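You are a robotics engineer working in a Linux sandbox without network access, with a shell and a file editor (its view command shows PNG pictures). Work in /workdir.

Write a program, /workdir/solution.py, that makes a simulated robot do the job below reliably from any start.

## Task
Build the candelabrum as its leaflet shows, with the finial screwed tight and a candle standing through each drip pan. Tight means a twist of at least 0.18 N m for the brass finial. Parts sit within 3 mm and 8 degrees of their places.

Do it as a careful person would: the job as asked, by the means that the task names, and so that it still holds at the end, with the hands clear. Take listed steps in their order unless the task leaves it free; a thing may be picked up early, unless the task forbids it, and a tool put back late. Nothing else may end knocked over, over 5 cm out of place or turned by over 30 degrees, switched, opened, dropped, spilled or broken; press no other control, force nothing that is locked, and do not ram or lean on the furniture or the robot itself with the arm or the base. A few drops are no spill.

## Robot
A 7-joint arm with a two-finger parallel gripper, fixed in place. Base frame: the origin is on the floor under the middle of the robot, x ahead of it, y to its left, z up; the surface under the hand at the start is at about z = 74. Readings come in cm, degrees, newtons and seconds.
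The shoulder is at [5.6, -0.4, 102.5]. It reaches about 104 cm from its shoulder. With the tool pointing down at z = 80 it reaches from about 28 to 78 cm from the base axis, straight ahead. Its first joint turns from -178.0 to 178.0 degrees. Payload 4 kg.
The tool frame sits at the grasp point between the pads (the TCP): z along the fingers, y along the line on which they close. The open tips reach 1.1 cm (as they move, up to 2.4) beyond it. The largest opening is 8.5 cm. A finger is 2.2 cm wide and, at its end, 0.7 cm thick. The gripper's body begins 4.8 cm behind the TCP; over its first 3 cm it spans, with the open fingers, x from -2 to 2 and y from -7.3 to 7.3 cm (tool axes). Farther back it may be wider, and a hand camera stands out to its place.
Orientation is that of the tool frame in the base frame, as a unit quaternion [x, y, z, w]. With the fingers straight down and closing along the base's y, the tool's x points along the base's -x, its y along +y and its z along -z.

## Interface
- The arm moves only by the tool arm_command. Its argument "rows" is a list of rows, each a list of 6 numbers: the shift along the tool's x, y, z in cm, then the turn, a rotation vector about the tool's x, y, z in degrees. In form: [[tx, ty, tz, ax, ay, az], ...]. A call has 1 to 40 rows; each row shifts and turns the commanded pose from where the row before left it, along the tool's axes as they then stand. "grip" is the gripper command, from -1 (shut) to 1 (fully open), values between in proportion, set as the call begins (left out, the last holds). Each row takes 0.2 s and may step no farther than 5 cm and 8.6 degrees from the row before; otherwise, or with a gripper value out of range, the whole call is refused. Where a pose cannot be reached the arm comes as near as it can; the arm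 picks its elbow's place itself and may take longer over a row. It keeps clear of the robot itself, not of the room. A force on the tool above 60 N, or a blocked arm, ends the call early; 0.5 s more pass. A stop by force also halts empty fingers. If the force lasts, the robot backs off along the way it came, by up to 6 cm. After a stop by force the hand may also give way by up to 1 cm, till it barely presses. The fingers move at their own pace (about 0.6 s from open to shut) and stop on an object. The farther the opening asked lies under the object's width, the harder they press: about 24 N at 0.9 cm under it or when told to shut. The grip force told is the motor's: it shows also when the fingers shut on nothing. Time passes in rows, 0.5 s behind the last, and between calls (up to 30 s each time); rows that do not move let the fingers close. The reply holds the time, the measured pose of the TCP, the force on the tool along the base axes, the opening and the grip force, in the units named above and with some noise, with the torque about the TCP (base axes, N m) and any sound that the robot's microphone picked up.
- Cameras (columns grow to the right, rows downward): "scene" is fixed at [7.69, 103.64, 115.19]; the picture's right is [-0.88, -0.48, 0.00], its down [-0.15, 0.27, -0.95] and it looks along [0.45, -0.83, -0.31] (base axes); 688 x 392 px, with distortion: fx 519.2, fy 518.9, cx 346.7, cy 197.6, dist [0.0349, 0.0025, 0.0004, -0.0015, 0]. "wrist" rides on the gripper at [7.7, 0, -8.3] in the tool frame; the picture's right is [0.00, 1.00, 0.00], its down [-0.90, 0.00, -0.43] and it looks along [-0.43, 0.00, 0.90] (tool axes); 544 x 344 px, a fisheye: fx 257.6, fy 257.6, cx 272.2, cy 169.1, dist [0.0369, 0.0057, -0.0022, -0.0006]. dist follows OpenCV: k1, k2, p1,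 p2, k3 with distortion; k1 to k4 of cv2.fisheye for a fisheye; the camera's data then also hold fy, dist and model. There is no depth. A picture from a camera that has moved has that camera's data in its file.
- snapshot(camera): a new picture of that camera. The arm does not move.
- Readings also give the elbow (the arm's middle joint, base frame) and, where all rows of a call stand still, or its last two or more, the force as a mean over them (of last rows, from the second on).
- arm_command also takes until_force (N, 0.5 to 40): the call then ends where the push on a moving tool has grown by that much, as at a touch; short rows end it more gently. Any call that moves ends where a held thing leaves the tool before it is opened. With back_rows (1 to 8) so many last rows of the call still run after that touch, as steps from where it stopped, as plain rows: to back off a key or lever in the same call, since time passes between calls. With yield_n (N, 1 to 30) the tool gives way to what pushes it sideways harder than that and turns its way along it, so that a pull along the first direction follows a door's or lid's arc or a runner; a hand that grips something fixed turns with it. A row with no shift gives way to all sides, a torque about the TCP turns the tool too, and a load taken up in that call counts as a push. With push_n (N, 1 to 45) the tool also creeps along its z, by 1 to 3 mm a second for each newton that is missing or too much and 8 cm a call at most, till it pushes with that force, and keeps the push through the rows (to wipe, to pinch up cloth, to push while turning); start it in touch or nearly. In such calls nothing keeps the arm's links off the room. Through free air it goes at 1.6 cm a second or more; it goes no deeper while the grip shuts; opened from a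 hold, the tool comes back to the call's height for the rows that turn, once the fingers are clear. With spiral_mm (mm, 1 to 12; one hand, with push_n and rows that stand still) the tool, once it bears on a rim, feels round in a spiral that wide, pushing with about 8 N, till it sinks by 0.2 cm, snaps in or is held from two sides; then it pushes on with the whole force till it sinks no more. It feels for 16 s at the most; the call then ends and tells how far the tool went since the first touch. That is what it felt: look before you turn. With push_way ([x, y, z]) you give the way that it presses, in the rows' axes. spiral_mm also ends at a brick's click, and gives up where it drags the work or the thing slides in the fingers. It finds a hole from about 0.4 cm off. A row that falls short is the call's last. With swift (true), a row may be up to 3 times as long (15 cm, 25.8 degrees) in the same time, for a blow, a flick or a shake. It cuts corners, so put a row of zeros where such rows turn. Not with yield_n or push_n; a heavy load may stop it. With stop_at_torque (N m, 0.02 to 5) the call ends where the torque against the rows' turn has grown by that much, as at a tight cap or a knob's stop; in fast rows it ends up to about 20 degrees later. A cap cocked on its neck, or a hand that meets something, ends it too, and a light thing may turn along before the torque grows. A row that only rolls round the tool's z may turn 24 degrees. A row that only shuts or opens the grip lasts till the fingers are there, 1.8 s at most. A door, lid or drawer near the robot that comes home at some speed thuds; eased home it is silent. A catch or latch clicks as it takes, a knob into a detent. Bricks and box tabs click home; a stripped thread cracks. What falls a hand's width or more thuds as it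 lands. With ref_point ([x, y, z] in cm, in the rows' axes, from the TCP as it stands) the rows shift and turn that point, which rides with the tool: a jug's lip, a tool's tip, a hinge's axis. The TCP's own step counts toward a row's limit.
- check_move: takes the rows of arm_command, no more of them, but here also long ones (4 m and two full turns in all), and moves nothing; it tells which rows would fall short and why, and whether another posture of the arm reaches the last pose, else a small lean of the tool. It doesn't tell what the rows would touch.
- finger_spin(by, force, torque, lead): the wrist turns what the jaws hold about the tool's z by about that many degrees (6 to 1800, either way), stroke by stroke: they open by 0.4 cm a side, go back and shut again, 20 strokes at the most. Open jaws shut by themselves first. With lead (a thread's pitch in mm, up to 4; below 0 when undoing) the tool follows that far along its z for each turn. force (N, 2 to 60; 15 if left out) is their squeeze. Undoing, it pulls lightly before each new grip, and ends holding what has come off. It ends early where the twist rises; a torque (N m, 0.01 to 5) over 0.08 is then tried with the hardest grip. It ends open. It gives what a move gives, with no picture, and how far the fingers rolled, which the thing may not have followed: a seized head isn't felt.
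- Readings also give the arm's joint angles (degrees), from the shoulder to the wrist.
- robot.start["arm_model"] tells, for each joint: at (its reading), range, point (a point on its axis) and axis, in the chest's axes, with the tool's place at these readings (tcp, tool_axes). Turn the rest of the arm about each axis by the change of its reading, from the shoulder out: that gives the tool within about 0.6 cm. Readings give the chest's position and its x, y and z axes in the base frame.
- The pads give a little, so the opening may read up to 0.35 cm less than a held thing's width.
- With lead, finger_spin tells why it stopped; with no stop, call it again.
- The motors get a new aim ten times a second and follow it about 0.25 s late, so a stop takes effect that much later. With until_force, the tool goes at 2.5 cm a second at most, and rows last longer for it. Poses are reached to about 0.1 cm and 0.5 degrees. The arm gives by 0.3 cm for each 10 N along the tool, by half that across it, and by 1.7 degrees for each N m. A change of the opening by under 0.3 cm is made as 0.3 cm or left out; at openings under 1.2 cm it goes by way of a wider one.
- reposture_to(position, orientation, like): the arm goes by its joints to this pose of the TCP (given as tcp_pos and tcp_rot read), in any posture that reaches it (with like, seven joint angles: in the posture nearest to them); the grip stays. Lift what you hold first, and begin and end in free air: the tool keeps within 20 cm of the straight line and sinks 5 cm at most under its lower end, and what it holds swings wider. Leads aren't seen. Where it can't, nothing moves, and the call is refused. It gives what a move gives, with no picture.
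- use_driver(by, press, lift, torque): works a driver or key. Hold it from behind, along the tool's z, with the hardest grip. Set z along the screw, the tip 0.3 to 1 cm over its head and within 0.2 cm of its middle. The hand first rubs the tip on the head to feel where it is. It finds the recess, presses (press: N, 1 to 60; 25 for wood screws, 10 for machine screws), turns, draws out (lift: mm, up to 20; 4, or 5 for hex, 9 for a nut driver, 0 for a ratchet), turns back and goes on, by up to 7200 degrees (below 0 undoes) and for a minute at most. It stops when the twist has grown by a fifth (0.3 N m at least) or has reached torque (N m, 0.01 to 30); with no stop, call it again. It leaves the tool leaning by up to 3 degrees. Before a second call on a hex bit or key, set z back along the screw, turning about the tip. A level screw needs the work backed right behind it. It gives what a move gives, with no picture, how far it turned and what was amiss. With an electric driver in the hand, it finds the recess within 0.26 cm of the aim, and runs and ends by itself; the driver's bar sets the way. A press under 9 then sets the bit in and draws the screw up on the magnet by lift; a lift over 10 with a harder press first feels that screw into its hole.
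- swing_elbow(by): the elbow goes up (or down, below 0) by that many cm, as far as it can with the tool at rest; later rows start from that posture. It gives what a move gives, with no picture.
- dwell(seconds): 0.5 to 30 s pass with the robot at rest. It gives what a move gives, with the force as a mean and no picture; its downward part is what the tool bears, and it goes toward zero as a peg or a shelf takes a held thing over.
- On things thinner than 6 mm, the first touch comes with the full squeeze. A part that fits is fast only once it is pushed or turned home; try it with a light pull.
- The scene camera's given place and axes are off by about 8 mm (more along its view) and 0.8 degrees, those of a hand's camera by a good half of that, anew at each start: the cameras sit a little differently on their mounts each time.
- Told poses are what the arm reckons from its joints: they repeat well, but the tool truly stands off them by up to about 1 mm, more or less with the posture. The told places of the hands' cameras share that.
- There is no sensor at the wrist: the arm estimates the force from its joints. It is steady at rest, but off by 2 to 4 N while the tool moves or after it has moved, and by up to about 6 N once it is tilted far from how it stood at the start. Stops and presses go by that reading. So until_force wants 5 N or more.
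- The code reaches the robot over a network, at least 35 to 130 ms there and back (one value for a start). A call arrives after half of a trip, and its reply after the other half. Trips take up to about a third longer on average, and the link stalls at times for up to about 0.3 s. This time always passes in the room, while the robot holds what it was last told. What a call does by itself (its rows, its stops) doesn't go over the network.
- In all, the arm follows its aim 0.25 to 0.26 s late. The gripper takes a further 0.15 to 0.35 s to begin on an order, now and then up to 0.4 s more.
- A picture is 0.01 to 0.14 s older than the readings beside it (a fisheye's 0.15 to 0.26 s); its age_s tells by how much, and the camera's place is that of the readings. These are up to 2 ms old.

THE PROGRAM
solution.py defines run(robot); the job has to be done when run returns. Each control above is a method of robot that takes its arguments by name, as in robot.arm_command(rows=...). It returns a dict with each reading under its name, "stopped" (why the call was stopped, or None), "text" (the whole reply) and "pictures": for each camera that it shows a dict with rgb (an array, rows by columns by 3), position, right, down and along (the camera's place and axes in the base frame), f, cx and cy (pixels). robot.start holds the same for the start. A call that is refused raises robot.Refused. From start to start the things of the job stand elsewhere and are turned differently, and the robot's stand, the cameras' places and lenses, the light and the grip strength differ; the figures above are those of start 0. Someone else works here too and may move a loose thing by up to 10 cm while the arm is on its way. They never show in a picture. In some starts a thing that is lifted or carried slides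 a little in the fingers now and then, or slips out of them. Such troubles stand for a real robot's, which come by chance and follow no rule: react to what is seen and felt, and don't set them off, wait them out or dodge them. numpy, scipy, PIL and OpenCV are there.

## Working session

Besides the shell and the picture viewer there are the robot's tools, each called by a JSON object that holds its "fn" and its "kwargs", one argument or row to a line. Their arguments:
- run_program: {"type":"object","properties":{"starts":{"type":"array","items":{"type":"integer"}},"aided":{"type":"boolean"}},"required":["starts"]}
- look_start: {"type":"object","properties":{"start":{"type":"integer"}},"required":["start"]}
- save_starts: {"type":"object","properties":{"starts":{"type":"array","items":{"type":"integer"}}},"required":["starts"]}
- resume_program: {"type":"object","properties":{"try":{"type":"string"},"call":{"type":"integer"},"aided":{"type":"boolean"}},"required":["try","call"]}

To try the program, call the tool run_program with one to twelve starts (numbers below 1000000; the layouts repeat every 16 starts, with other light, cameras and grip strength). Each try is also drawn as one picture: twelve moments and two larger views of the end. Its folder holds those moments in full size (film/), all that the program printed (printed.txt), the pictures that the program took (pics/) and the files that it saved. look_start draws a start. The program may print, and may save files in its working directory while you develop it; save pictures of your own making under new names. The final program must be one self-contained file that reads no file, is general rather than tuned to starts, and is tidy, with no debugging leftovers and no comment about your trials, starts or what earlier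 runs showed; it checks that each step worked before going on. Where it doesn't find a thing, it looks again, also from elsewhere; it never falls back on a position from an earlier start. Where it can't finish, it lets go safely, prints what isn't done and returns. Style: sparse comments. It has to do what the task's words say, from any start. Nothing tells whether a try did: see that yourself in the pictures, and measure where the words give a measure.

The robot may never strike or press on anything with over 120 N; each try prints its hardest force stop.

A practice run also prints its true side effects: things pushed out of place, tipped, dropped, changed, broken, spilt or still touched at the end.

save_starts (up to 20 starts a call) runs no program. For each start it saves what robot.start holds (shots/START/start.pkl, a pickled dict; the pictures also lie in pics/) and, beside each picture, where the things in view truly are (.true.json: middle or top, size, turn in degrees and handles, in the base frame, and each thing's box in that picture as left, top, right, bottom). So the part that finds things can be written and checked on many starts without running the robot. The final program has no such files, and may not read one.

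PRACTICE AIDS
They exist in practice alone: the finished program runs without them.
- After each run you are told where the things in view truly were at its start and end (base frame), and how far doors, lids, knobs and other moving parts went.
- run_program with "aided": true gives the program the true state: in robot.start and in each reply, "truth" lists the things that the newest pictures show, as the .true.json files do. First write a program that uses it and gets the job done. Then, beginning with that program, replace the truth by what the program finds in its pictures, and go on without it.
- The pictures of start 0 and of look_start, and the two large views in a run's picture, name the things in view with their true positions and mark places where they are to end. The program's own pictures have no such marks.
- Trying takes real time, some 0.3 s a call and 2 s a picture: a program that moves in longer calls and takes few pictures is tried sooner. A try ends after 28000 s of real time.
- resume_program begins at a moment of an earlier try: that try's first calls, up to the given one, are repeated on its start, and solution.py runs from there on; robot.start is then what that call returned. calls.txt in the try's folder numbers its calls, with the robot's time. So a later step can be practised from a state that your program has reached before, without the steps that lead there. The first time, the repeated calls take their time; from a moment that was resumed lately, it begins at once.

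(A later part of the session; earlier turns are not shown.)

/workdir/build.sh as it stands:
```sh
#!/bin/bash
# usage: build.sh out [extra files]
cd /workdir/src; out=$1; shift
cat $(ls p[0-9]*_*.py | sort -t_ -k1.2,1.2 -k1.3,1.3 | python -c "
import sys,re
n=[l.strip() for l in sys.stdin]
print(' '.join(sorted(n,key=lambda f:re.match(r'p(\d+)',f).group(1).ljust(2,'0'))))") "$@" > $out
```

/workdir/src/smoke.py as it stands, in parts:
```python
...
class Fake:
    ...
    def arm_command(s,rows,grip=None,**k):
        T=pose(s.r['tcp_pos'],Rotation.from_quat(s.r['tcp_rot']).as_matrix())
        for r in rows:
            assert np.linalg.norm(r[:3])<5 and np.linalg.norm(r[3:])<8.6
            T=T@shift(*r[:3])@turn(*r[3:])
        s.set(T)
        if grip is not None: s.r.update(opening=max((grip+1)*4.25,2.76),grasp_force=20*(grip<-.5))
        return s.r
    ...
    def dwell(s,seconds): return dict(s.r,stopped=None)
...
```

```bash
cd /workdir/src; grep -n "FINIAL" p*_*.py | head -50; sed -n '/^FINIAL/,/^[A-Z]/p' p2_parts.py; cat t36.py; head -c 1500 ../runs/030_start81/calls.txt; ls ../runs/030_start81 ../runs/031_start81
```

```text
p2_parts.py:65:FINIAL = Kind('finial', 'brass', Shape(
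p35_find.py:159:    tilts = range(0, 181, 15) if disorder == PERCHED else kind.rests if disorder or kind is FINIAL else [0]
p5_plan.py:153:    FINIAL: [Handle(shift(z=2.1), 2.75),
p5_plan.py:165:        self.screwed = kind is FINIAL and host is not None
p7_stock.py:5:KIT = {BASE: 1, RACK: 1, STEM: 1, CROWN: 1, CANDLE: 4, HUB: 1, PAN: 4, ARM: 4, FINIAL: 1}
p8_job.py:63:        if not any(rider.kind is FINIAL for rider in self.base.riders):
p8_job.py:486:        yield [Goal(FINIAL, shift(z=18.25), 1.2, 1.0, base)]
p8_job.py:527:        asides = [0 * UP, *circle(0, 0, 0, 0.8, 6 * (goal.kind in (PAN, CANDLE, FINIAL)))]
p8_job.py:576:        self.handle, self.way_out = HANDLES[FINIAL][0], [hand.tool @ shift(z=-5)]
p8_job.py:580:            self.base.riders = [rider for rider in self.base.riders if rider.kind is not FINIAL]
p8_job.py:581:            self.held = Thing(FINIAL, hand.tool @ self.hold)
p8_job.py:585:        hand, handle = self.hand, HANDLES[FINIAL][0]
FINIAL = Kind('finial', 'brass', Shape(
    [lathe([(0.9, 0), (0.9, 0.42), (0.72, 0.6), (1.05, 0.95), (1.31, 1.3), (1.4, 1.7), (1.4, 2.45),
            (1.09, 3.3), (0.45, 4.05), (0.03, 4.4)], 24)],
    [(circle(0, 0, 0, 0.3, 12), -UP)], 80), (0, 0, 2.1))
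PAN = Kind('drip pan', 'glass', Shape(
import sys; args=sys.argv[1:]
from t27 import *
def shots(run):
    d='/workdir/runs/'+run; calls=[l.split() for l in open(d+'/calls.txt')]
    fs=sorted(glob.glob(d+'/pics/*_wrist.png'),key=lambda f:int(os.path.basename(f).split('_')[0]))[1:]
    snaps=[int(c[0]) for c in calls if c[3]=='snapshot']
    return calls,fs,snaps
if __name__=='__main__':
  ims=[];labs=[]
  for run in args:
    calls,fs,snaps=shots(run); spins=[int(c[0]) for c in calls if c[3]=='finger_spin']; print(run,len(fs),len(snaps),len(spins))
    after=next(f for f,n in zip(fs,snaps) if n>spins[-1])
    ims+=[cv2.imread(after)[120:344,122:422],cv2.imread(fs[-2])[20:244,122:422]]; labs+=[run[4:]+' tightened','end']
  mont(ims,4,'/workdir/v/a.png',labs)
1 4.5 s reposture_to
2 8.9 s reposture_to
3 10.0 s dwell
4 10.2 s snapshot
5 12.1 s reposture_to
6 13.2 s dwell
7 13.4 s snapshot
8 15.5 s reposture_to
9 16.6 s dwell
10 16.7 s snapshot
11 18.7 s reposture_to
12 19.8 s dwell
13 19.9 s snapshot
14 22.5 s reposture_to
15 23.6 s dwell
16 23.7 s snapshot
17 25.8 s reposture_to
18 26.9 s dwell
19 27.0 s snapshot
20 28.9 s reposture_to
21 30.1 s dwell
22 30.2 s snapshot
23 31.9 s reposture_to
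24 33.0 s dwell
25 33.1 s snapshot
26 35.7 s reposture_to
27 36.8 s dwell
28 36.9 s snapshot
29 38.6 s reposture_to
30 39.7 s dwell
31 39.8 s snapshot
32 47.2 s reposture_to
33 51.2 s reposture_to
34 52.3 s dwell
35 52.5 s snapshot
36 56.5 s reposture_to
37 60.5 s reposture_to
38 61.6 s dwell
39 61.7 s snapshot
40 65.9 s reposture_to
41 70.0 s reposture_to
42 71.1 s dwell
43 71.2 s snapshot
44 105.6 s reposture_to
45 110.0 s reposture_to
46 114.3 s reposture_to
47 115.7 s arm_command
48 116.8 s dwell
49 116.9 s snapshot
50 119.1 s arm_command
51 119.9 s arm_command
52 121.1 s dwell
53 121.2 s snapshot
54 122.6 s arm_command
55 125.0 s arm_command
56 126.9 s arm_command
57 127.9 s arm_command
58 129.2 s arm_command
59 131.6 s arm_command
60 133.5 s reposture_to
61 134.6 s dwell
62 134.7 s snapshot
63 136.7 s arm_command
64 137.8 s dwell
65 137.9 s snapshot
66 141.1 s arm_command
67 142.1 s arm_command
68 142.9 s arm_command
69 143.8 s arm_command
70 151.8 s arm_command
71 156.8 s arm_command
72 158.4 s arm_command
73 167.1 s arm_command
74 168.../runs/030_start81:
calls.txt
film
film.png
pics
printed.txt
solution.py

../runs/031_start81:
calls.txt
film
film.png
printed.txt
solution.py
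```

```bash
cd /workdir/src; cat p4_arm.py; sed -n 270,402p p8_job.py
```

```text
# ---------------------------------------------------------------- the arm

class Kinematics:
    def __init__(self, start):
        model = start['arm_model']
        chest = pose(start['chest position'], np.array(start['chest axes']).T)
        self.limits = np.array(model['range'], float)
        self.points = apply(chest, model['point'])
        self.axes = unit(np.array(model['axis']) @ chest[:3, :3].T)
        self.tool = chest @ pose(model['tcp'], Rotation.from_matrix(np.array(model['tool_axes']).T).as_matrix())
        points, axes, tool = self.forward(-np.array([model['at']]))
        self.points, self.axes, self.tool = points[0], axes[0], tool[0]
        self.shoulder = np.array([*self.points[0, :2], self.points[1, 2]])
        self.upper, self.fore = np.diff(self.points[[1, 3, 5], 2])
        self.hand = self.tool[2, 3] - self.points[5, 2]

    def forward(self, joints):
        """Joint places, joint axes and tool poses for rows of joint angles."""
        chain = np.tile(np.eye(4), (len(joints), 1, 1))
        points, axes = [], []
        for point, axis, angles in zip(self.points, self.axes, np.transpose(joints)):
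            points.append(chain[:, :3, :3] @ point + chain[:, :3, 3])
            axes.append(chain[:, :3, :3] @ axis)
            link = np.tile(np.eye(4), (len(joints), 1, 1))
            link[:, :3, :3] = Rotation.from_rotvec(np.outer(angles, axis), degrees=True).as_matrix()
            link[:, :3, 3] = point - link[:, :3, :3] @ point
            chain = chain @ link
        return np.stack(points, 1), np.stack(axes, 1), chain @ self.tool

    def refine(self, joints, target, rounds=8):
        """The joint angles nearest to the given ones that reach the target; unreachable rows are dropped."""
        joints = np.array(joints, float)
        for _ in range(rounds + 1):
            points, axes, tools = self.forward(joints)
            miss = np.c_[target[:3, 3] - tools[:, :3, 3],
                         30 * Rotation.from_matrix(target[:3, :3] @ tools[:, :3, :3].transpose(0, 2, 1)).as_rotvec()]
            reached = np.linalg.norm(miss, axis=1) < 0.03
            if reached.all():
                break
            jacobian = np.concatenate([np.cross(axes, tools[:, None, :3, 3] - points), 30 * axes], axis=2)
            gram = jacobian.transpose(0, 2, 1) @ jacobian + 0.3 * np.eye(6)
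            joints += np.clip(np.degrees(jacobian @ np.linalg.solve(gram, miss[..., None]))[..., 0], -15, 15)
        return joints[reached]

    def bend(self, joints, place):
        """Moves the shoulder and the elbow so that the tool comes near a place; the wrist stays as it is."""
        joints, free = np.array(joints, float), [0, 1, 3]
        for _ in range(12):
            points, axes, tool = (values[0] for values in self.forward([joints]))
            jacobian = np.cross(axes, tool[:3, 3] - points)[free]
            step = jacobian @ np.linalg.solve(jacobian.T @ jacobian + 30 * np.eye(3), place - tool[:3, 3])
            joints[free] = np.clip(joints[free] + np.clip(np.degrees(step), -10, 10), *(self.limits[free] + [12, -8]).T)
        return joints

    def tool_at(self, joints):
        return self.forward([joints])[2][0]

    def margin(self, joints):
        return np.minimum(joints - self.limits[:, 0], self.limits[:, 1] - joints)

    def postures(self, targets):
        """For each target a range of postures with the elbow up, and how awkward each is: infinite if out of reach."""
        targets = np.asarray(targets).reshape(-1, 1, 4, 4)
        line = targets[..., :3, 3] - self.hand * targets[..., :3, 2] - self.shoulder
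        span = np.linalg.norm(line, axis=-1, keepdims=True)
        stretch = span[..., 0] / (self.upper + self.fore)
        swivel = np.radians([0.0, -15, 15, -30, 30, -48, 48, -66, 66])
        side = unit(np.cross(line, UP))
        ahead = (span ** 2 + self.upper ** 2 - self.fore ** 2) / (2 * span)
        out = np.cross(side, unit(line)) * np.cos(swivel)[:, None] + side * np.sin(swivel)[:, None]
        elbow = ahead * unit(line) + np.sqrt(np.maximum(self.upper ** 2 - ahead ** 2, 1e-6)) * out
        angles, links = [], Rotation.identity()
        for way in (unit(elbow), unit(line - elbow)):
            way = links.inv().apply(way.reshape(-1, 3))
            angles.append(np.c_[np.arctan2(way[:, 1], way[:, 0]), np.arccos(np.clip(way[:, 2], -1, 1))])
            links = links * Rotation.from_euler('ZY', angles[-1])
        inner = np.hstack(angles).reshape(len(targets), -1, 4)
        inner = np.where(np.abs(inner[..., 2:3]) > np.pi / 2, inner * [1, -1, 1, 1] + [np.pi, 0, np.pi, 0], inner)
        rest = links.inv().as_matrix().reshape(len(targets), -1, 3, 3) @ targets[..., :3, :3] @ self.tool[:3, :3].T
        wrist = np.stack([np.arctan2(rest[..., 1, 2], rest[..., 0, 2]), np.arccos(np.clip(rest[..., 2, 2], -1, 1)),
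                          np.arctan2(rest[..., 2, 1], -rest[..., 2, 0])], -1)
        joints = np.concatenate([np.dstack([inner, wrist]), np.dstack([inner, wrist * [1, -1, 1] + [np.pi, 0, np.pi]])], 1)
        joints = (np.degrees(joints) * np.sign(self.axes.sum(1)) + 180) % 360 - 180
        margin = self.margin(joints)
        cost = np.tile(swivel / 0.8, 2) ** 2 + 2 * (ramp(margin, 25, 0) ** 2).sum(-1) + 1.5 * ramp(stretch, 0.95, 0.995)
        cost += ramp(np.abs(joints[..., 5]), 18, 0) + (joints[..., 2] / 70) ** 2 + (joints[..., 4] / 140) ** 2
        return joints, np.where((margin.min(-1) > 4) & (stretch > 0.42) & (stretch < 0.993), cost, np.inf)

    def through(self, *stations):
        """Like postures, for runs of nearby targets that one posture has to pass; the joints are those at the first."""
        joints, cost = self.postures(stations[0])
        for targets in stations[1:]:
            further, more = self.postures(targets)
            cost = np.where(np.abs(further - joints).max(-1) < 70, np.maximum(cost, more), np.inf)
        return joints, cost


class Hand:
    """The robot's controls, in terms of tool poses."""

    def __init__(self, robot):
        self.robot, self.reading = robot, robot.start
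        self.kinematics = Kinematics(robot.start)
        self.lens = Lens(robot.start['pictures']['wrist'])
        self.wood = None

    def do(self, control, **arguments):
        try:
            self.reading = getattr(self.robot, control)(**arguments)
        except self.robot.Refused as refusal:
            raise Refusal(f'{control} was refused: {refusal}') from None
        return self.reading['stopped']

    @property
    def tool(self):
        return pose(self.reading['tcp_pos'], Rotation.from_quat(self.reading['tcp_rot']).as_matrix())

    @property
    def joints(self):
        return np.array(self.reading['joint angles'], float)

    @property
    def opening(self):
        return float(np.clip(self.reading['opening'], 0, 8.5))

    @property
    def force(self):
        return np.array(self.reading['force'], float)

    def move(self, target, pace=2.0, **options):
        """Goes straight to the target by so many cm a row; tells why it stopped short, if it did."""
        start = self.tool
        distance, angle = gap(start, target)
        count = int(max(distance / pace, angle / min(6.0, 5 * pace))) + 1
        return self.follow([blend(start, target, (k + 1) / count) for k in range(count)], **options)

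    def follow(self, stations, **options):
        steps = [inverse(a) @ b for a, b in zip([self.tool, *stations], stations)]
        rows = [[*step[:3, 3].tolist(), *rotation_between(np.eye(4), step).tolist()] for step in steps]
        for k in range(0, len(rows), 40):
            stopped = self.do('arm_command', rows=rows[k:k + 40], **options)
            if stopped:
                return stopped
        return None

    def press(self, stations, force=7, **options):
        """Passes the stations while bearing down lightly."""
        return self.follow(stations, push_n=force, push_way=(-self.tool[2, :3]).tolist(), **options)

    def swing(self, joints, splits=3):
        """Goes straight by the joints; a way that the robot declines is taken in halves, or in rows if it is short."""
        tool = self.kinematics.tool_at(joints)
        try:
            return self.do('reposture_to', position=tool[:3, 3].tolist(), like=joints.tolist(),
                           orientation=Rotation.from_matrix(tool[:3, :3]).as_quat().tolist())
        except Refusal:
            if np.abs(joints - self.joints).max() < 12:
                return self.move(tool, until_force=20)
            if not splits:
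                raise
        return self.swing((self.joints + joints) / 2, splits - 1) or self.swing(joints, splits - 1)

    def grip(self, opening):
        for _ in range(3):
            before = self.opening
            self.do('arm_command', rows=[[0] * 6] * 2, grip=float(np.clip(opening / 4.25 - 1, -1, 1)))
            if abs(self.opening - opening) < 0.25 or self.reading['grasp_force'] > 10 and abs(self.opening - before) < 0.05:
                break

    def look(self):
        self.do('dwell', seconds=0.5)
        return View(self.robot.snapshot(camera='wrist')['pictures']['wrist'], self.lens, self.opening, self.wood)
        self.way_out = [before]
        self.go(raised(tool, 1), 0.4, until_force=9)
        hand.move(raised(tool, -0.9 * bearing_down), 0.1, until_force=6)
        if bearing_down:
            hand.press([pose(move) @ hand.tool for move in strides(tool, pose(way) @ tool, 0.4)])
        else:
            hand.move(pose(way) @ hand.tool, 0.25, until_force=12)
        self.way_out = [raised(hand.tool, 1), raised(hand.tool, 1) @ shift(z=-back)]
        self.forget(thing)
        raise Trouble(f'the {thing.kind.name} lay too tight to be grasped', [thing.centre + way])

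    def make_room(self, kind):
        """Draws a part that cannot be grasped into the open, or else returns a plan that takes away what is in the way."""
        things = [thing for thing in self.things if thing.kind is kind]
        plan = self.clearing(things) or self.uncovering(things) if len(self.shunned) > 1 else None
        move = None if plan else next(filter(None, (self.dragging(thing) for thing in things if thing.bottom < TABLE + 4)), None)
        if move:
            self.drag(*move)
        plan = plan or self.clearing(things) or self.uncovering(things)
        if not plan:
            for thing in things:
                self.forget(thing)
            raise Trouble(f'there is no way to grasp the {kind.name}', [thing.centre for thing in things])
        return plan

    def aim(self, goal, height, near):
        """The tool pose that holds the part so high over its place, turned as little from near as its symmetry allows."""
        place = goal.place
        spin = bearing((inverse(place) @ near)[:3, 0])
        if goal.kind.fold:
            spin = round(spin * goal.kind.fold / 360) * 360 / goal.kind.fold
        return goal.raised(place @ turn(z=spin), height) @ inverse(self.hold)

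    def height_over(self, goal):
        return (self.hand.tool @ self.hold)[2, 3] - goal.place[2, 3]

    def vantage(self, goal, near):
        """A pose beside the way in from which the camera sees past the part to its place."""
        if not goal.host:
            return self.aim(goal, 3, near)
        planner, opening = self.planner(), self.hand.opening
        entry = self.aim(goal, goal.slide + 1.8, near)
        mouth = goal.place[:3, 3] + UP * goal.slide * (goal.kind is not ARM)
        rim = np.vstack([circle(*mouth, 2.0, 8), circle(*mouth - 2 * UP, 2.0, 8)])
        options = [(9.0, entry)]
        for way in [0 * UP] + [out * heading(a) for out in (3, 5.5, 8) for a in range(0, 360, 30)]:
            tool = pose(way) @ entry
            view = self.view.moved_to(tool)
            unseen = ~view.lens.covers(view.project(rim), 25) | view.hidden(rim, [Thing(goal.kind, tool @ self.hold)])
            options.append((6 * unseen.mean() + np.linalg.norm(way) / 8 + np.linalg.norm(view.eye - mouth) / 10, tool))
        for _, tool in sorted(options, key=cost_of):
            high = planner.above(tool, opening, self.load)
            if planner.space.along([high, tool, entry], opening, self.load[0]) > 0.8 and planner.reaches(high, tool, entry):
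                return tool
        return entry

    def refit_base(self, views):
        refit(self.base, views, self.others(self.base), 0.2, (4, 2.5, 2))
        self.base.quality = max(self.base.quality, GOOD)

    def sight(self, goal):
        """Looks at the part in the fingers and at its place."""
        view = self.look()
        if not self.holding():
            raise Trouble(f'the {goal.kind.name} left the fingers')
        if self.refit_held(view) < 0.25 and goal.host:
            self.misheld = True
            raise Trouble(f'the {goal.kind.name} does not show clearly in the fingers')
        leads = self.check([view])
        if leads:
            raise Trouble('something is no longer where it was', leads)
        if goal.host:
            self.refit_base([view])
        if goal.host not in (None, self.base):
            goal.host.allow([0.04, 0.04, 0.01, 0.1, 0.1, 1.0], about=goal.host.pose[:3, 3])
            fit([goal.host], [view], self.things, (4, 2.5, 2))

    def settle(self, target):
        for _ in range(3):
            self.go(target, 1.0)
            distance, angle = gap(self.hand.tool, target)
            if distance < 0.035 and angle < 0.2:
                break

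    def lower(self, goal):
        """Slides the part straight down till it bears on something."""
        hand = self.hand
        home = goal.raised(hand.tool, -self.height_over(goal))
        for height, pace in ((goal.slide - 3, 0.1), (1.0, 0.4), (-0.8, 0.08)):
            for _ in range(2):
                before = self.height_over(goal)
                if height > -0.8 and not 0.9 < height < before:
                    break
                stopped = hand.move(goal.raised(home, height), pace, until_force=7 if pace < 0.2 else 9)
                if not self.holding():
                    raise Trouble(f'the {goal.kind.name} left the fingers')
                if not stopped:
                    break
                if pace < 0.2 or before - self.height_over(goal) < 0.3:
                    return
                pace = 0.15

    def rock(self, goal):
        """Frees a part that has stuck on its way down."""
        tool = self.hand.tool
        foot = apply(tool @ self.hold, (0, 0, -1.0 * (goal.kind is ARM)))
        sway, twist = 3.0 if goal.kind is ARM else 2.0, 7.0 if goal.kind is HUB else 2.0
        t = np.linspace(0, 2 * np.pi - 1e-9, 40)
        wobbles = np.c_[sway * np.cos(3 * t), sway * np.sin(3 * t), twist * np.sin(2 * t)] * np.sin(t / 2)[:, None] ** 0.5
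        self.hand.press([spun(tool, wobble, foot) for wobble in wobbles], 5 if goal.kind is ARM else 7)

    def grope(self, goal):
        """Feels round for the hole: by sliding, or in steps for a part that would swivel or sweep a pan along."""
        hand, tool = self.hand, self.hand.tool
        if goal.kind not in PEGGED:
            return hand.press([tool] * 5, spiral_mm=4)
        clear = goal.raised(tool, goal.slide + 0.4 - self.height_over(goal))
        for a in (0, 180, 60, 240, 120, 300):
            hand.move(goal.raised(hand.tool, clear[2, 3] - hand.tool[2, 3]), 0.4)
            self.settle(pose(0.3 * heading(a)) @ clear)
            self.lower(goal)
            if self.height_over(goal) < ENTERED:
                break

    def coax(self, goal, attempt):
        """Helps on a part that has stopped short."""
        pegged = goal.kind in PEGGED
        if goal.last_bit < self.height_over(goal) < goal.slide - 0.2:
            self.urge(goal, self.rock)
        if self.height_over(goal) > (ENTERED if pegged else goal.last_bit) and (attempt or not pegged):
            self.urge(goal, self.grope)
        if goal.last_bit < self.height_over(goal) < (ENTERED if pegged else goal.slide - 0.8):
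            self.urge(goal, self.rock)
```

```bash
cd /workdir/src; sed -n 120,200p p5_plan.py; python t36.py 030_start81 030_start82 030_start83 030_start84; grep -n finger_spin ../runs/030_start8[12]/calls.txt; ls ../runs/026_start58; grep -il "finger_spin\|spin" ../runs/*/printed.txt | wc -l
```

```text
        """Makes the grasps dearer in which the camera cannot see a point of the part."""
        spots = (inverse(self.frame @ self.styles) @ np.r_[point, 1])[..., :3]
        rays = (spots - CAMERA[:3, 3]).reshape(-1, 3)
        sights = unit(rays) @ CAMERA[:3, :3]
        hidden = finger_screen(round(self.width, 1)).depth(CAMERA[:3, 3], rays) < 1
        hidden |= (np.abs(sights[:, :2]) > (0.75, 0.55)).any(1)
        hidden |= np.linalg.norm(np.cross(unit(rays), CAMERA[:3, 3]), axis=1) < self.width / 2
        self.costs = self.costs + 1.5 * hidden.reshape(self.costs.shape)
        return self

    def phase(self, thing):
        """What to add to the turns so that, on a lying handle, one of them closes level."""
        up = thing.pose[2, :3] @ self.frame[:3, :3]
        lying = abs(up[2]) < 0.87 and np.isfinite(self.costs).all()
        return int(lying) * ((round(bearing(up)) + 7) % 15 - 7)

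    def grasps(self, phase):
        """Tool poses in the part's frame by lean, bite and turn."""
        return self.frame @ turn(z=phase) @ self.styles


def stretch(x, z, slope, width, bites=THIN_BITES):
    return Handle(shift(x, 0, z) @ turn(y=90 - slope), width, bites, spare=True)


HANDLES = {
    STEM: [Handle(shift(z=4.2), 4.95, BITES[:2])],
    HUB: [Handle(shift(z=1.9), 5.8)],
    ARM: [Handle(shift(CUP, 0, 2.5), 2.88, turning=6 * np.cos(np.radians(TURNS)) ** 2).watching((1.0, 0, 0.5)),
          stretch(3.5, -0.25, -42, 0.9), stretch(4.4, -1.0, -33, 1.0), stretch(2.8, 0.35, -38, 1.0),
          stretch(5.5, -1.4, -8, 1.1, THIN_BITES[:12]),
          Handle(shift(z=-1.3), 0.85, FLAT_BITES, turning=np.where(TURNS % 90, np.inf, 1.0), spare=True)],
    CROWN: [Handle(shift(z=2.65), 5.1)],
    FINIAL: [Handle(shift(z=2.1), 2.75),
             Handle(shift(z=2.2) @ turn(x=90), 4.4, turning=np.where(TURNS % 180, np.inf, 3.0), spare=True)],
    PAN: [Handle(shift(z=1.7), 5.55)],
    CANDLE: [Handle(shift(z=8.8), 2.06), *(Handle(shift(z=z), 2.06, spare=True) for z in (5.3, 2.0))]}


class Goal:
    """Where a part is to go, on a host or else on the table, and for how many cm it slides down to get there.
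    From within the last bit of that way it needs no more guiding."""

    def __init__(self, kind, local, slide=0.0, last_bit=1.0, host=None):
        self.kind, self.local, self.slide, self.last_bit, self.host = kind, local, slide, last_bit, host
        self.screwed = kind is FINIAL and host is not None
        self.fold = kind.fold or len(TURNS)

    @property
    def place(self):
        return self.host.pose @ self.local if self.host else self.local

    def raised(self, T, height):
        return pose(height * (self.host.pose[:3, 2] if self.host else UP)) @ T


class Plan:
    """A grasp with its way in, for the sake of a goal."""

    def __init__(self, cost, thing, handle, hold, opening, back, lift, goal):
        self.cost, self.thing, self.handle, self.hold = cost, thing, handle, hold
        self.opening, self.back, self.lift, self.goal = opening, back, lift, goal


def lift_path(tool, lift, back):
    """The poses by which a part is taken up and, if it was reached from the side, drawn out."""
    lifted = pose(lift) @ tool
    return [tool, lifted] + [lifted @ shift(z=-back)] * (back > 5)


def over_table(tools, width):
    return (tools[..., 2, :3] @ hand_bulk(round(width, 1))[1].T).min(-1) + tools[..., 2, 3] > TABLE + 0.12


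class Planner:
    def __init__(self, kinematics, space, ceiling, notes, shunned):
        self.kinematics, self.space, self.ceiling, self.notes, self.shunned = kinematics, space, ceiling, notes, shunned

    def recall(self, method, *arguments):
        """Works out a result only once."""
        key = (method.__name__, *(a.round(1).tobytes() if isinstance(a, np.ndarray) else a for a in arguments))
030_start81 126 126 17
030_start82 112 112 5
030_start83 137 137 5
030_start84 132 132 5
../runs/030_start81/calls.txt:409:409 818.6 s finger_spin
../runs/030_start81/calls.txt:412:412 892.8 s finger_spin
../runs/030_start81/calls.txt:415:415 941.1 s finger_spin
../runs/030_start81/calls.txt:416:416 949.9 s finger_spin
../runs/030_start81/calls.txt:417:417 973.4 s finger_spin
../runs/030_start81/calls.txt:420:420 1001.7 s finger_spin
../runs/030_start81/calls.txt:421:421 1011.8 s finger_spin
../runs/030_start81/calls.txt:422:422 1028.3 s finger_spin
../runs/030_start81/calls.txt:425:425 1052.7 s finger_spin
../runs/030_start81/calls.txt:426:426 1062.3 s finger_spin
../runs/030_start81/calls.txt:427:427 1078.5 s finger_spin
../runs/030_start81/calls.txt:430:430 1114.0 s finger_spin
../runs/030_start81/calls.txt:431:431 1123.4 s finger_spin
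../runs/030_start81/calls.txt:432:432 1139.2 s finger_spin
../runs/030_start81/calls.txt:435:435 1164.5 s finger_spin
../runs/030_start81/calls.txt:436:436 1173.9 s finger_spin
../runs/030_start81/calls.txt:437:437 1186.6 s finger_spin
../runs/030_start82/calls.txt:341:341 681.5 s finger_spin
../runs/030_start82/calls.txt:344:344 756.4 s finger_spin
../runs/030_start82/calls.txt:347:347 819.0 s finger_spin
../runs/030_start82/calls.txt:348:348 830.8 s finger_spin
../runs/030_start82/calls.txt:349:349 842.3 s finger_spin
calls.txt
film
film.png
log.txt
pics
printed.txt
solution.py
state_110.pkl
state_125.pkl
state_141.pkl
state_156.pkl
state_173.pkl
state_187.pkl
state_207.pkl
state_222.pkl
state_241.pkl
state_255.pkl
state_274.pkl
state_289.pkl
state_309.pkl
state_325.pkl
state_342.pkl
state_358.pkl
state_379.pkl
state_394.pkl
state_416.pkl
state_43.pkl
state_432.pkl
state_450.pkl
state_465.pkl
state_483.pkl
state_498.pkl
state_516.pkl
state_532.pkl
state_550.pkl
state_564.pkl
state_581.pkl
state_59.pkl
state_595.pkl
state_612.pkl
state_626.pkl
state_643.pkl
state_658.pkl
state_77.pkl
state_93.pkl
view_001.pkl
view_002.pkl
view_003.pkl
view_004.pkl
view_005.pkl
view_006.pkl
view_007.pkl
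view_008.pkl
view_009.pkl
view_010.pkl
view_011.pkl
view_012.pkl
view_013.pkl
view_014.pkl
view_015.pkl
view_016.pkl
view_017.pkl
view_018.pkl
view_019.pkl
view_020.pkl
view_021.pkl
view_022.pkl
view_023.pkl
view_024.pkl
view_025.pkl
view_026.pkl
view_027.pkl
view_028.pkl
view_029.pkl
view_030.pkl
view_031.pkl
view_032.pkl
view_033.pkl
view_034.pkl
view_035.pkl
view_036.pkl
view_037.pkl
view_038.pkl
view_039.pkl
view_040.pkl
view_041.pkl
view_042.pkl
view_043.pkl
view_044.pkl
view_045.pkl
view_046.pkl
view_047.pkl
view_048.pkl
view_049.pkl
view_050.pkl
view_051.pkl
view_052.pkl
view_053.pkl
view_054.pkl
view_055.pkl
view_056.pkl
view_057.pkl
view_058.pkl
view_059.pkl
view_060.pkl
view_061.pkl
view_062.pkl
view_063.pkl
view_064.pkl
view_065.pkl
view_066.pkl
view_067.pkl
view_068.pkl
view_069.pkl
view_070.pkl
view_071.pkl
view_072.pkl
view_073.pkl
view_074.pkl
view_075.pkl
view_076.pkl
view_077.pkl
view_078.pkl
view_079.pkl
view_080.pkl
view_081.pkl
view_082.pkl
view_083.pkl
view_084.pkl
view_085.pkl
view_086.pkl
view_087.pkl
view_088.pkl
view_089.pkl
view_090.pkl
view_091.pkl
view_092.pkl
view_093.pkl
view_094.pkl
view_095.pkl
view_096.pkl
view_097.pkl
view_098.pkl
view_099.pkl
view_100.pkl
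view_101.pkl
view_102.pkl
view_103.pkl
view_104.pkl
view_105.pkl
view_106.pkl
view_107.pkl
view_108.pkl
view_109.pkl
view_110.pkl
view_111.pkl
view_112.pkl
view_113.pkl
view_114.pkl
view_115.pkl
view_116.pkl
view_117.pkl
view_118.pkl
view_119.pkl
view_120.pkl
view_121.pkl
0
```

View /workdir/runs/031_start81/film.png

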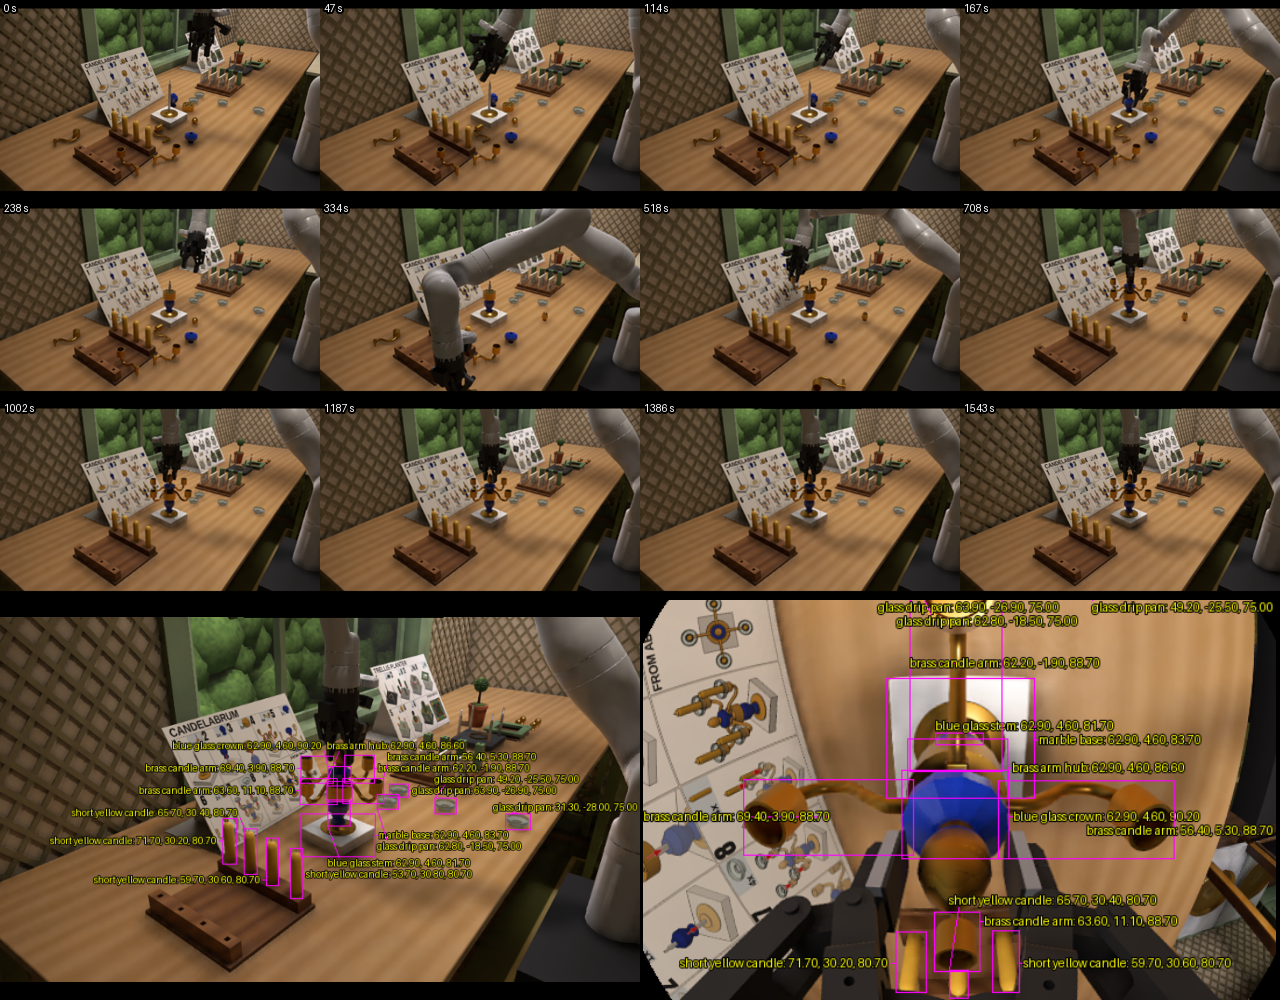

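```bash
cd /workdir/src; cat > x7.py <<'E'
import numpy as np
from scipy.spatial.transform import Rotation
def run(robot):
    last = [robot.start]
    def cmd(**k):
        last[0] = robot.arm_command(**k); return last[0]
    def yaw():
        m = Rotation.from_quat(last[0]['tcp_rot']).as_matrix(); return np.degrees(np.arctan2(m[1, 0], m[0, 0]))
    y0 = yaw()
    def grip(g):
        for _ in range(2): r = cmd(rows=[[0] * 6] * 3, grip=g)
    def back():
        d = (yaw() - y0 + 180) % 360 - 180
        cmd(rows=[[0, 0, 0, 0, 0, d / 4]] * 4)
    print(robot.start['tcp_rot'], robot.start['wrist_torque'])
    for shut, levels in ((False, (0.05, 0.1, 0.15, 0.2, 0.25)), (True, (0.15, 0.2, 0.25, 0.3, 0.35, 0.4, 0.5))):
        for level in levels:
            out = []
            for _ in range(5):
                if shut: grip(-1)
                a = yaw()
                r = cmd(rows=[[0, 0, 0, 0, 0, 2]] * 15, stop_at_torque=level)
                out.append((bool(r['stopped']), round(float((a - yaw() + 180) % 360 - 180)), r['wrist_torque'][2]))
                if shut: grip(0.05)
                back()
            print('shut' if shut else 'open', level, out)
    rows = []
    for _ in range(12):
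        base = [robot.dwell(seconds=0.5)['wrist_torque'][2] for _ in range(3)]
        grip(-1)
        t = [cmd(rows=[[0, 0, 0, 0, 0, 3]] * 8)]
        t += [robot.dwell(seconds=0.5) for _ in range(5)]
        rows.append(base + [x['wrist_torque'][2] for x in t]); times = [x['time'] for x in t]
        grip(0.05); back()
    print('open x3, then after the turn', np.mean(rows, 0).round(3), times)
E
cp x7.py ../solution.py
```

```text
(no output)
```

{"fn": "resume_program", "kwargs": {
  "try": "030_start81",
  "call": 437
}}

```text
start 81: the program ran to its end; ended at 1848 s after 428 calls; force stops 0; side effects: none; picture: runs/032_start81/film.png
truly, at the start (base frame, cm): marble base middle [62.9, 4.6, 83.7], turned 174.0 degrees; blue glass stem middle [69.4, -8.5, 77.3], turned 25.0 degrees; brass arm hub middle [60.8, -9.4, 75.6], turned 89.0 degrees; blue glass crown middle [45.3, 14.2, 76.0], turned -169.0 degrees; brass candle arm middle [57.3, 18.1, 75.1], turned -13.0 degrees; glass drip pan middle [31.3, -28.0, 75.0], turned -106.0 degrees; short yellow candle middle [53.7, 30.8, 80.7], turned -92.0 degrees; brass candle arm middle [54.0, 41.2, 77.3], turned -6.0 degrees; glass drip pan middle [63.9, -26.9, 75.0], turned -8.0 degrees; short yellow candle middle [59.7, 30.6, 80.7], turned -92.0 degrees; brass candle arm middle [46.0, 30.0, 76.7], turned -118.0 degrees; glass drip pan middle [49.2, -25.5, 75.0], turned 127.0 degrees; short yellow candle middle [65.7, 30.4, 80.7], turned -92.0 degrees; brass candle arm middle [85.5, 43.6, 75.1], turned -124.0 degrees; glass drip pan middle [62.8, -18.5, 75.0], turned 171.0 degrees; short yellow candle middle [71.7, 30.2, 80.7], turned -92.0 degrees
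truly, at the end (base frame, cm): marble base middle [62.9, 4.6, 83.7], turned 174.0 degrees; blue glass stem middle [63.0, 4.6, 81.7], turned 56.0 degrees; brass arm hub middle [63.0, 4.6, 86.6], turned 84.0 degrees; blue glass crown middle [63.0, 4.6, 90.2], turned 136.0 degrees; brass candle arm middle [63.7, 11.1, 88.7], turned 84.0 degrees; glass drip pan middle [31.3, -28.0, 75.0], turned -106.0 degrees; short yellow candle middle [53.7, 30.8, 80.7], turned -92.0 degrees; brass candle arm middle [62.2, -1.9, 88.7], turned -96.0 degrees; glass drip pan middle [63.9, -26.9, 75.0], turned -8.0 degrees; short yellow candle middle [59.7, 30.6, 80.7], turned -92.0 degrees; brass candle arm middle [69.4, 3.9, 88.7], turned -6.0 degrees; glass drip pan middle [49.2, -25.5, 75.0], turned 127.0 degrees; short yellow candle middle [65.7, 30.4, 80.7], turned -92.0 degrees; brass candle arm middle [56.5, 5.3, 88.7], turned 174.0 degrees; glass drip pan middle [62.8, -18.5, 75.0], turned 171.0 degrees; short yellow candle middle [71.7, 30.2, 80.7], turned -92.0 degrees
[-0.66, 0.751, 0.001, -0.002] [0.11, 0.1, 0.3]
open 0.05 [(True, 9, 0.17), (True, 3, 0.32), (False, 30, 0.12), (True, 10, 0.3), (False, 30, 0.29)]
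open 0.1 [(True, 7, 0.4), (False, 30, 0.2), (True, 2, 0.4), (True, 6, 0.14), (False, 30, 0.28)]
open 0.15 [(False, 30, 0.29), (True, 2, 0.27), (True, 9, 0.3), (True, 4, 0.42), (True, 10, 0.32)]
open 0.2 [(True, 3, 0.25), (True, 26, 0.47), (True, 20, 0.23), (False, 30, 0.17), (False, 30, 0.4)]
open 0.25 [(False, 30, 0.36), (False, 30, 0.06), (False, 30, 0.25), (True, 4, 0.23), (False, 30, 0.16)]
shut 0.15 [(True, 0, 0.27), (True, 0, 0.05), (True, 0, 0.25), (True, 0, 0.2), (True, 0, 0.18)]
shut 0.2 [(True, 0, 0.26), (True, 1, 0.32), (False, 29, 0.39), (True, 0, 0.24), (True, 1, 0.12)]
shut 0.25 [(False, 30, 0.34), (True, 3, 0.19), (True, 2, 0.25), (False, 30, 0.3), (True, 1, 0.25)]
shut 0.3 [(False, 30, 0.32), (True, 4, 0.06), (True, 3, 0.15), (True, 4, 0.43), (True, 4, 0.38)]
shut 0.35 [(True, 3, 0.13), (True, 4, 0.19), (True, 6, 0.23), (False, 30, 0.6), (True, 2, 0.12)]
shut 0.4 [(True, 6, 0.29), (True, 5, 0.25), (False, 29, 0.36), (False, 30, 0.39), (True, 11, 0.21)]
shut 0.5 [(False, 30, 0.46), (False, 29, 0.51), (False, 30, 0.38), (False, 30, 0.49), (True, 14, 0.22)]
open x3, then after the turn [0.326 0.326 0.325 0.437 0.358 0.343 0.314 0.322 0.306] [1838.0, 1839.1, 1840.2, 1841.3, 1842.5, 1843.6]
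```

```bash
cd /workdir/src; cat > x8.py <<'E'
import numpy as np
from scipy.spatial.transform import Rotation
from scipy.optimize import minimize
from scipy.stats import norm
def run(robot):
    last = [robot.start]
    def cmd(**k):
        last[0] = robot.arm_command(**k); return last[0]
    def yaw():
        m = Rotation.from_quat(last[0]['tcp_rot']).as_matrix(); return np.degrees(np.arctan2(m[1, 0], m[0, 0]))
    y0 = yaw()
    def back(g):
        d = (yaw() - y0 + 180) % 360 - 180
        cmd(rows=[[0] * 6] * 4 + [[0, 0, 0, 0, 0, d / 4]] * 4, grip=g)
    def middle(data):
        x, y = np.array(data).T
        f = lambda p: -np.log(1e-9 + norm.cdf((2 * y - 1) * (p[0] - x) / 0.1)).sum()
        grid = np.arange(0, 0.9, 0.005); l = np.array([f([g]) for g in grid]); w = np.exp(l.min() - l); w /= w.sum()
        m = w @ grid
        return round(m, 3), round(float(np.sqrt(w @ (grid - m) ** 2)), 3)
    for step in (4,):
        for shut, level in ((False, 0.17), (True, 0.4)):
            data = []
            for _ in range(70):
                if shut: g = cmd(rows=[[0] * 6] * 10, grip=-1)['grasp_force']
                r = cmd(rows=[[0, 0, 0, 0, 0, step]] * 12, stop_at_torque=level)
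                hit = bool(r['stopped']); data.append((level, hit))
                level = float(np.clip(level + (0.02 if hit else -0.02), 0.03, 1))
                back(0.05)
            print('step', step, 'shut' if shut else 'open', middle(data), g if shut else '', flush=True)
E
cp x8.py ../solution.py
```

```text
(no output)
```

{"fn": "resume_program", "kwargs": {
  "try": "030_start81",
  "call": 437
}}

```text
start 81: the program ran to its end; ended at 2122 s after 350 calls; force stops 0; side effects: none; picture: runs/033_start81/film.png
truly, at the start (base frame, cm): marble base middle [62.9, 4.6, 83.7], turned 174.0 degrees; blue glass stem middle [69.4, -8.5, 77.3], turned 25.0 degrees; brass arm hub middle [60.8, -9.4, 75.6], turned 89.0 degrees; blue glass crown middle [45.3, 14.2, 76.0], turned -169.0 degrees; brass candle arm middle [57.3, 18.1, 75.1], turned -13.0 degrees; glass drip pan middle [31.3, -28.0, 75.0], turned -106.0 degrees; short yellow candle middle [53.7, 30.8, 80.7], turned -92.0 degrees; brass candle arm middle [54.0, 41.2, 77.3], turned -6.0 degrees; glass drip pan middle [63.9, -26.9, 75.0], turned -8.0 degrees; short yellow candle middle [59.7, 30.6, 80.7], turned -92.0 degrees; brass candle arm middle [46.0, 30.0, 76.7], turned -118.0 degrees; glass drip pan middle [49.2, -25.5, 75.0], turned 127.0 degrees; short yellow candle middle [65.7, 30.4, 80.7], turned -92.0 degrees; brass candle arm middle [85.5, 43.6, 75.1], turned -124.0 degrees; glass drip pan middle [62.8, -18.5, 75.0], turned 171.0 degrees; short yellow candle middle [71.7, 30.2, 80.7], turned -92.0 degrees
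truly, at the end (base frame, cm): marble base middle [62.9, 4.6, 83.7], turned 174.0 degrees; blue glass stem middle [63.0, 4.6, 81.7], turned 56.0 degrees; brass arm hub middle [63.0, 4.6, 86.6], turned 84.0 degrees; blue glass crown middle [63.0, 4.5, 90.2], turned 136.0 degrees; brass candle arm middle [63.7, 11.0, 88.7], turned 84.0 degrees; glass drip pan middle [31.3, -28.0, 75.0], turned -106.0 degrees; short yellow candle middle [53.7, 30.8, 80.7], turned -92.0 degrees; brass candle arm middle [62.3, -1.9, 88.7], turned -96.0 degrees; glass drip pan middle [63.9, -26.9, 75.0], turned -8.0 degrees; short yellow candle middle [59.7, 30.6, 80.7], turned -92.0 degrees; brass candle arm middle [69.5, 3.9, 88.7], turned -6.0 degrees; glass drip pan middle [49.2, -25.5, 75.0], turned 127.0 degrees; short yellow candle middle [65.7, 30.4, 80.7], turned -92.0 degrees; brass candle arm middle [56.5, 5.2, 88.7], turned 174.0 degrees; glass drip pan middle [62.8, -18.5, 75.0], turned 171.0 degrees; short yellow candle middle [71.7, 30.2, 80.7], turned -92.0 degrees
step 4 open (np.float64(0.108), 0.015) 
step 4 shut (np.float64(0.397), 0.015) 23.7
```

```bash
cd /workdir; cp /tmp/final_candidate_028.py solution.py; cd src; ../build.sh /tmp/chk.py; cmp /tmp/chk.py ../solution.py && echo same; grep -n '#' ../solution.py; python -m pyflakes ../solution.py; grep -n "open(\|print(\|import " ../solution.py; grep -m3 -i "finger_spin" ../runs/026_start58/log.txt
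```

```text
same
35:# ---------------------------------------------------------------- poses
103:# ---------------------------------------------------------------- meshes
218:# ---------------------------------------------------------------- the parts
356:# ---------------------------------------------------------------- the hand's bulk
377:# ---------------------------------------------------------------- pictures
552:# ---------------------------------------------------------------- fitting models to edges
662:# ---------------------------------------------------------------- finding parts
760:        # The marble shows as a ring round the flange, which tells it from the pale leaflet.
921:    # Glare can turn the hub's flat top white.
970:# ---------------------------------------------------------------- the arm
1144:# ---------------------------------------------------------------- keeping clear
1239:# ---------------------------------------------------------------- choosing grasps
1403:        # With the hand nearly level the camera sees a hole edge-on.
1499:# ---------------------------------------------------------------- getting about
1632:# ---------------------------------------------------------------- keeping track of the parts
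1665:            # One partial view can mislead about a large thing, so it may only confirm its place.
1782:# ---------------------------------------------------------------- deciding what to move
1939:# ---------------------------------------------------------------- handling parts
2248:# ---------------------------------------------------------------- the job
2332:                # The twist is read with some noise, so the finial gets a firmer pull and must then hold the twist again.
2421:                    # Glare or a pale ground weakens a match; it will do if the part shows nowhere beside its place.
2:import collections
3:import copy
4:import functools
5:import heapq
6:import itertools
7:import os
11:import cv2
12:import numpy as np
13:from scipy import ndimage
14:from scipy.interpolate import CubicSpline
15:from scipy.optimize import linear_sum_assignment
16:from scipy.spatial import ConvexHull, cKDTree
17:from scipy.spatial.transform import Rotation
2475:        print(f'Not finished, as {trouble}. Not in place: {", ".join(missing) or "nothing"}. Finial tight: {job.tight}.')
python3.13: No module named pyflakes
```

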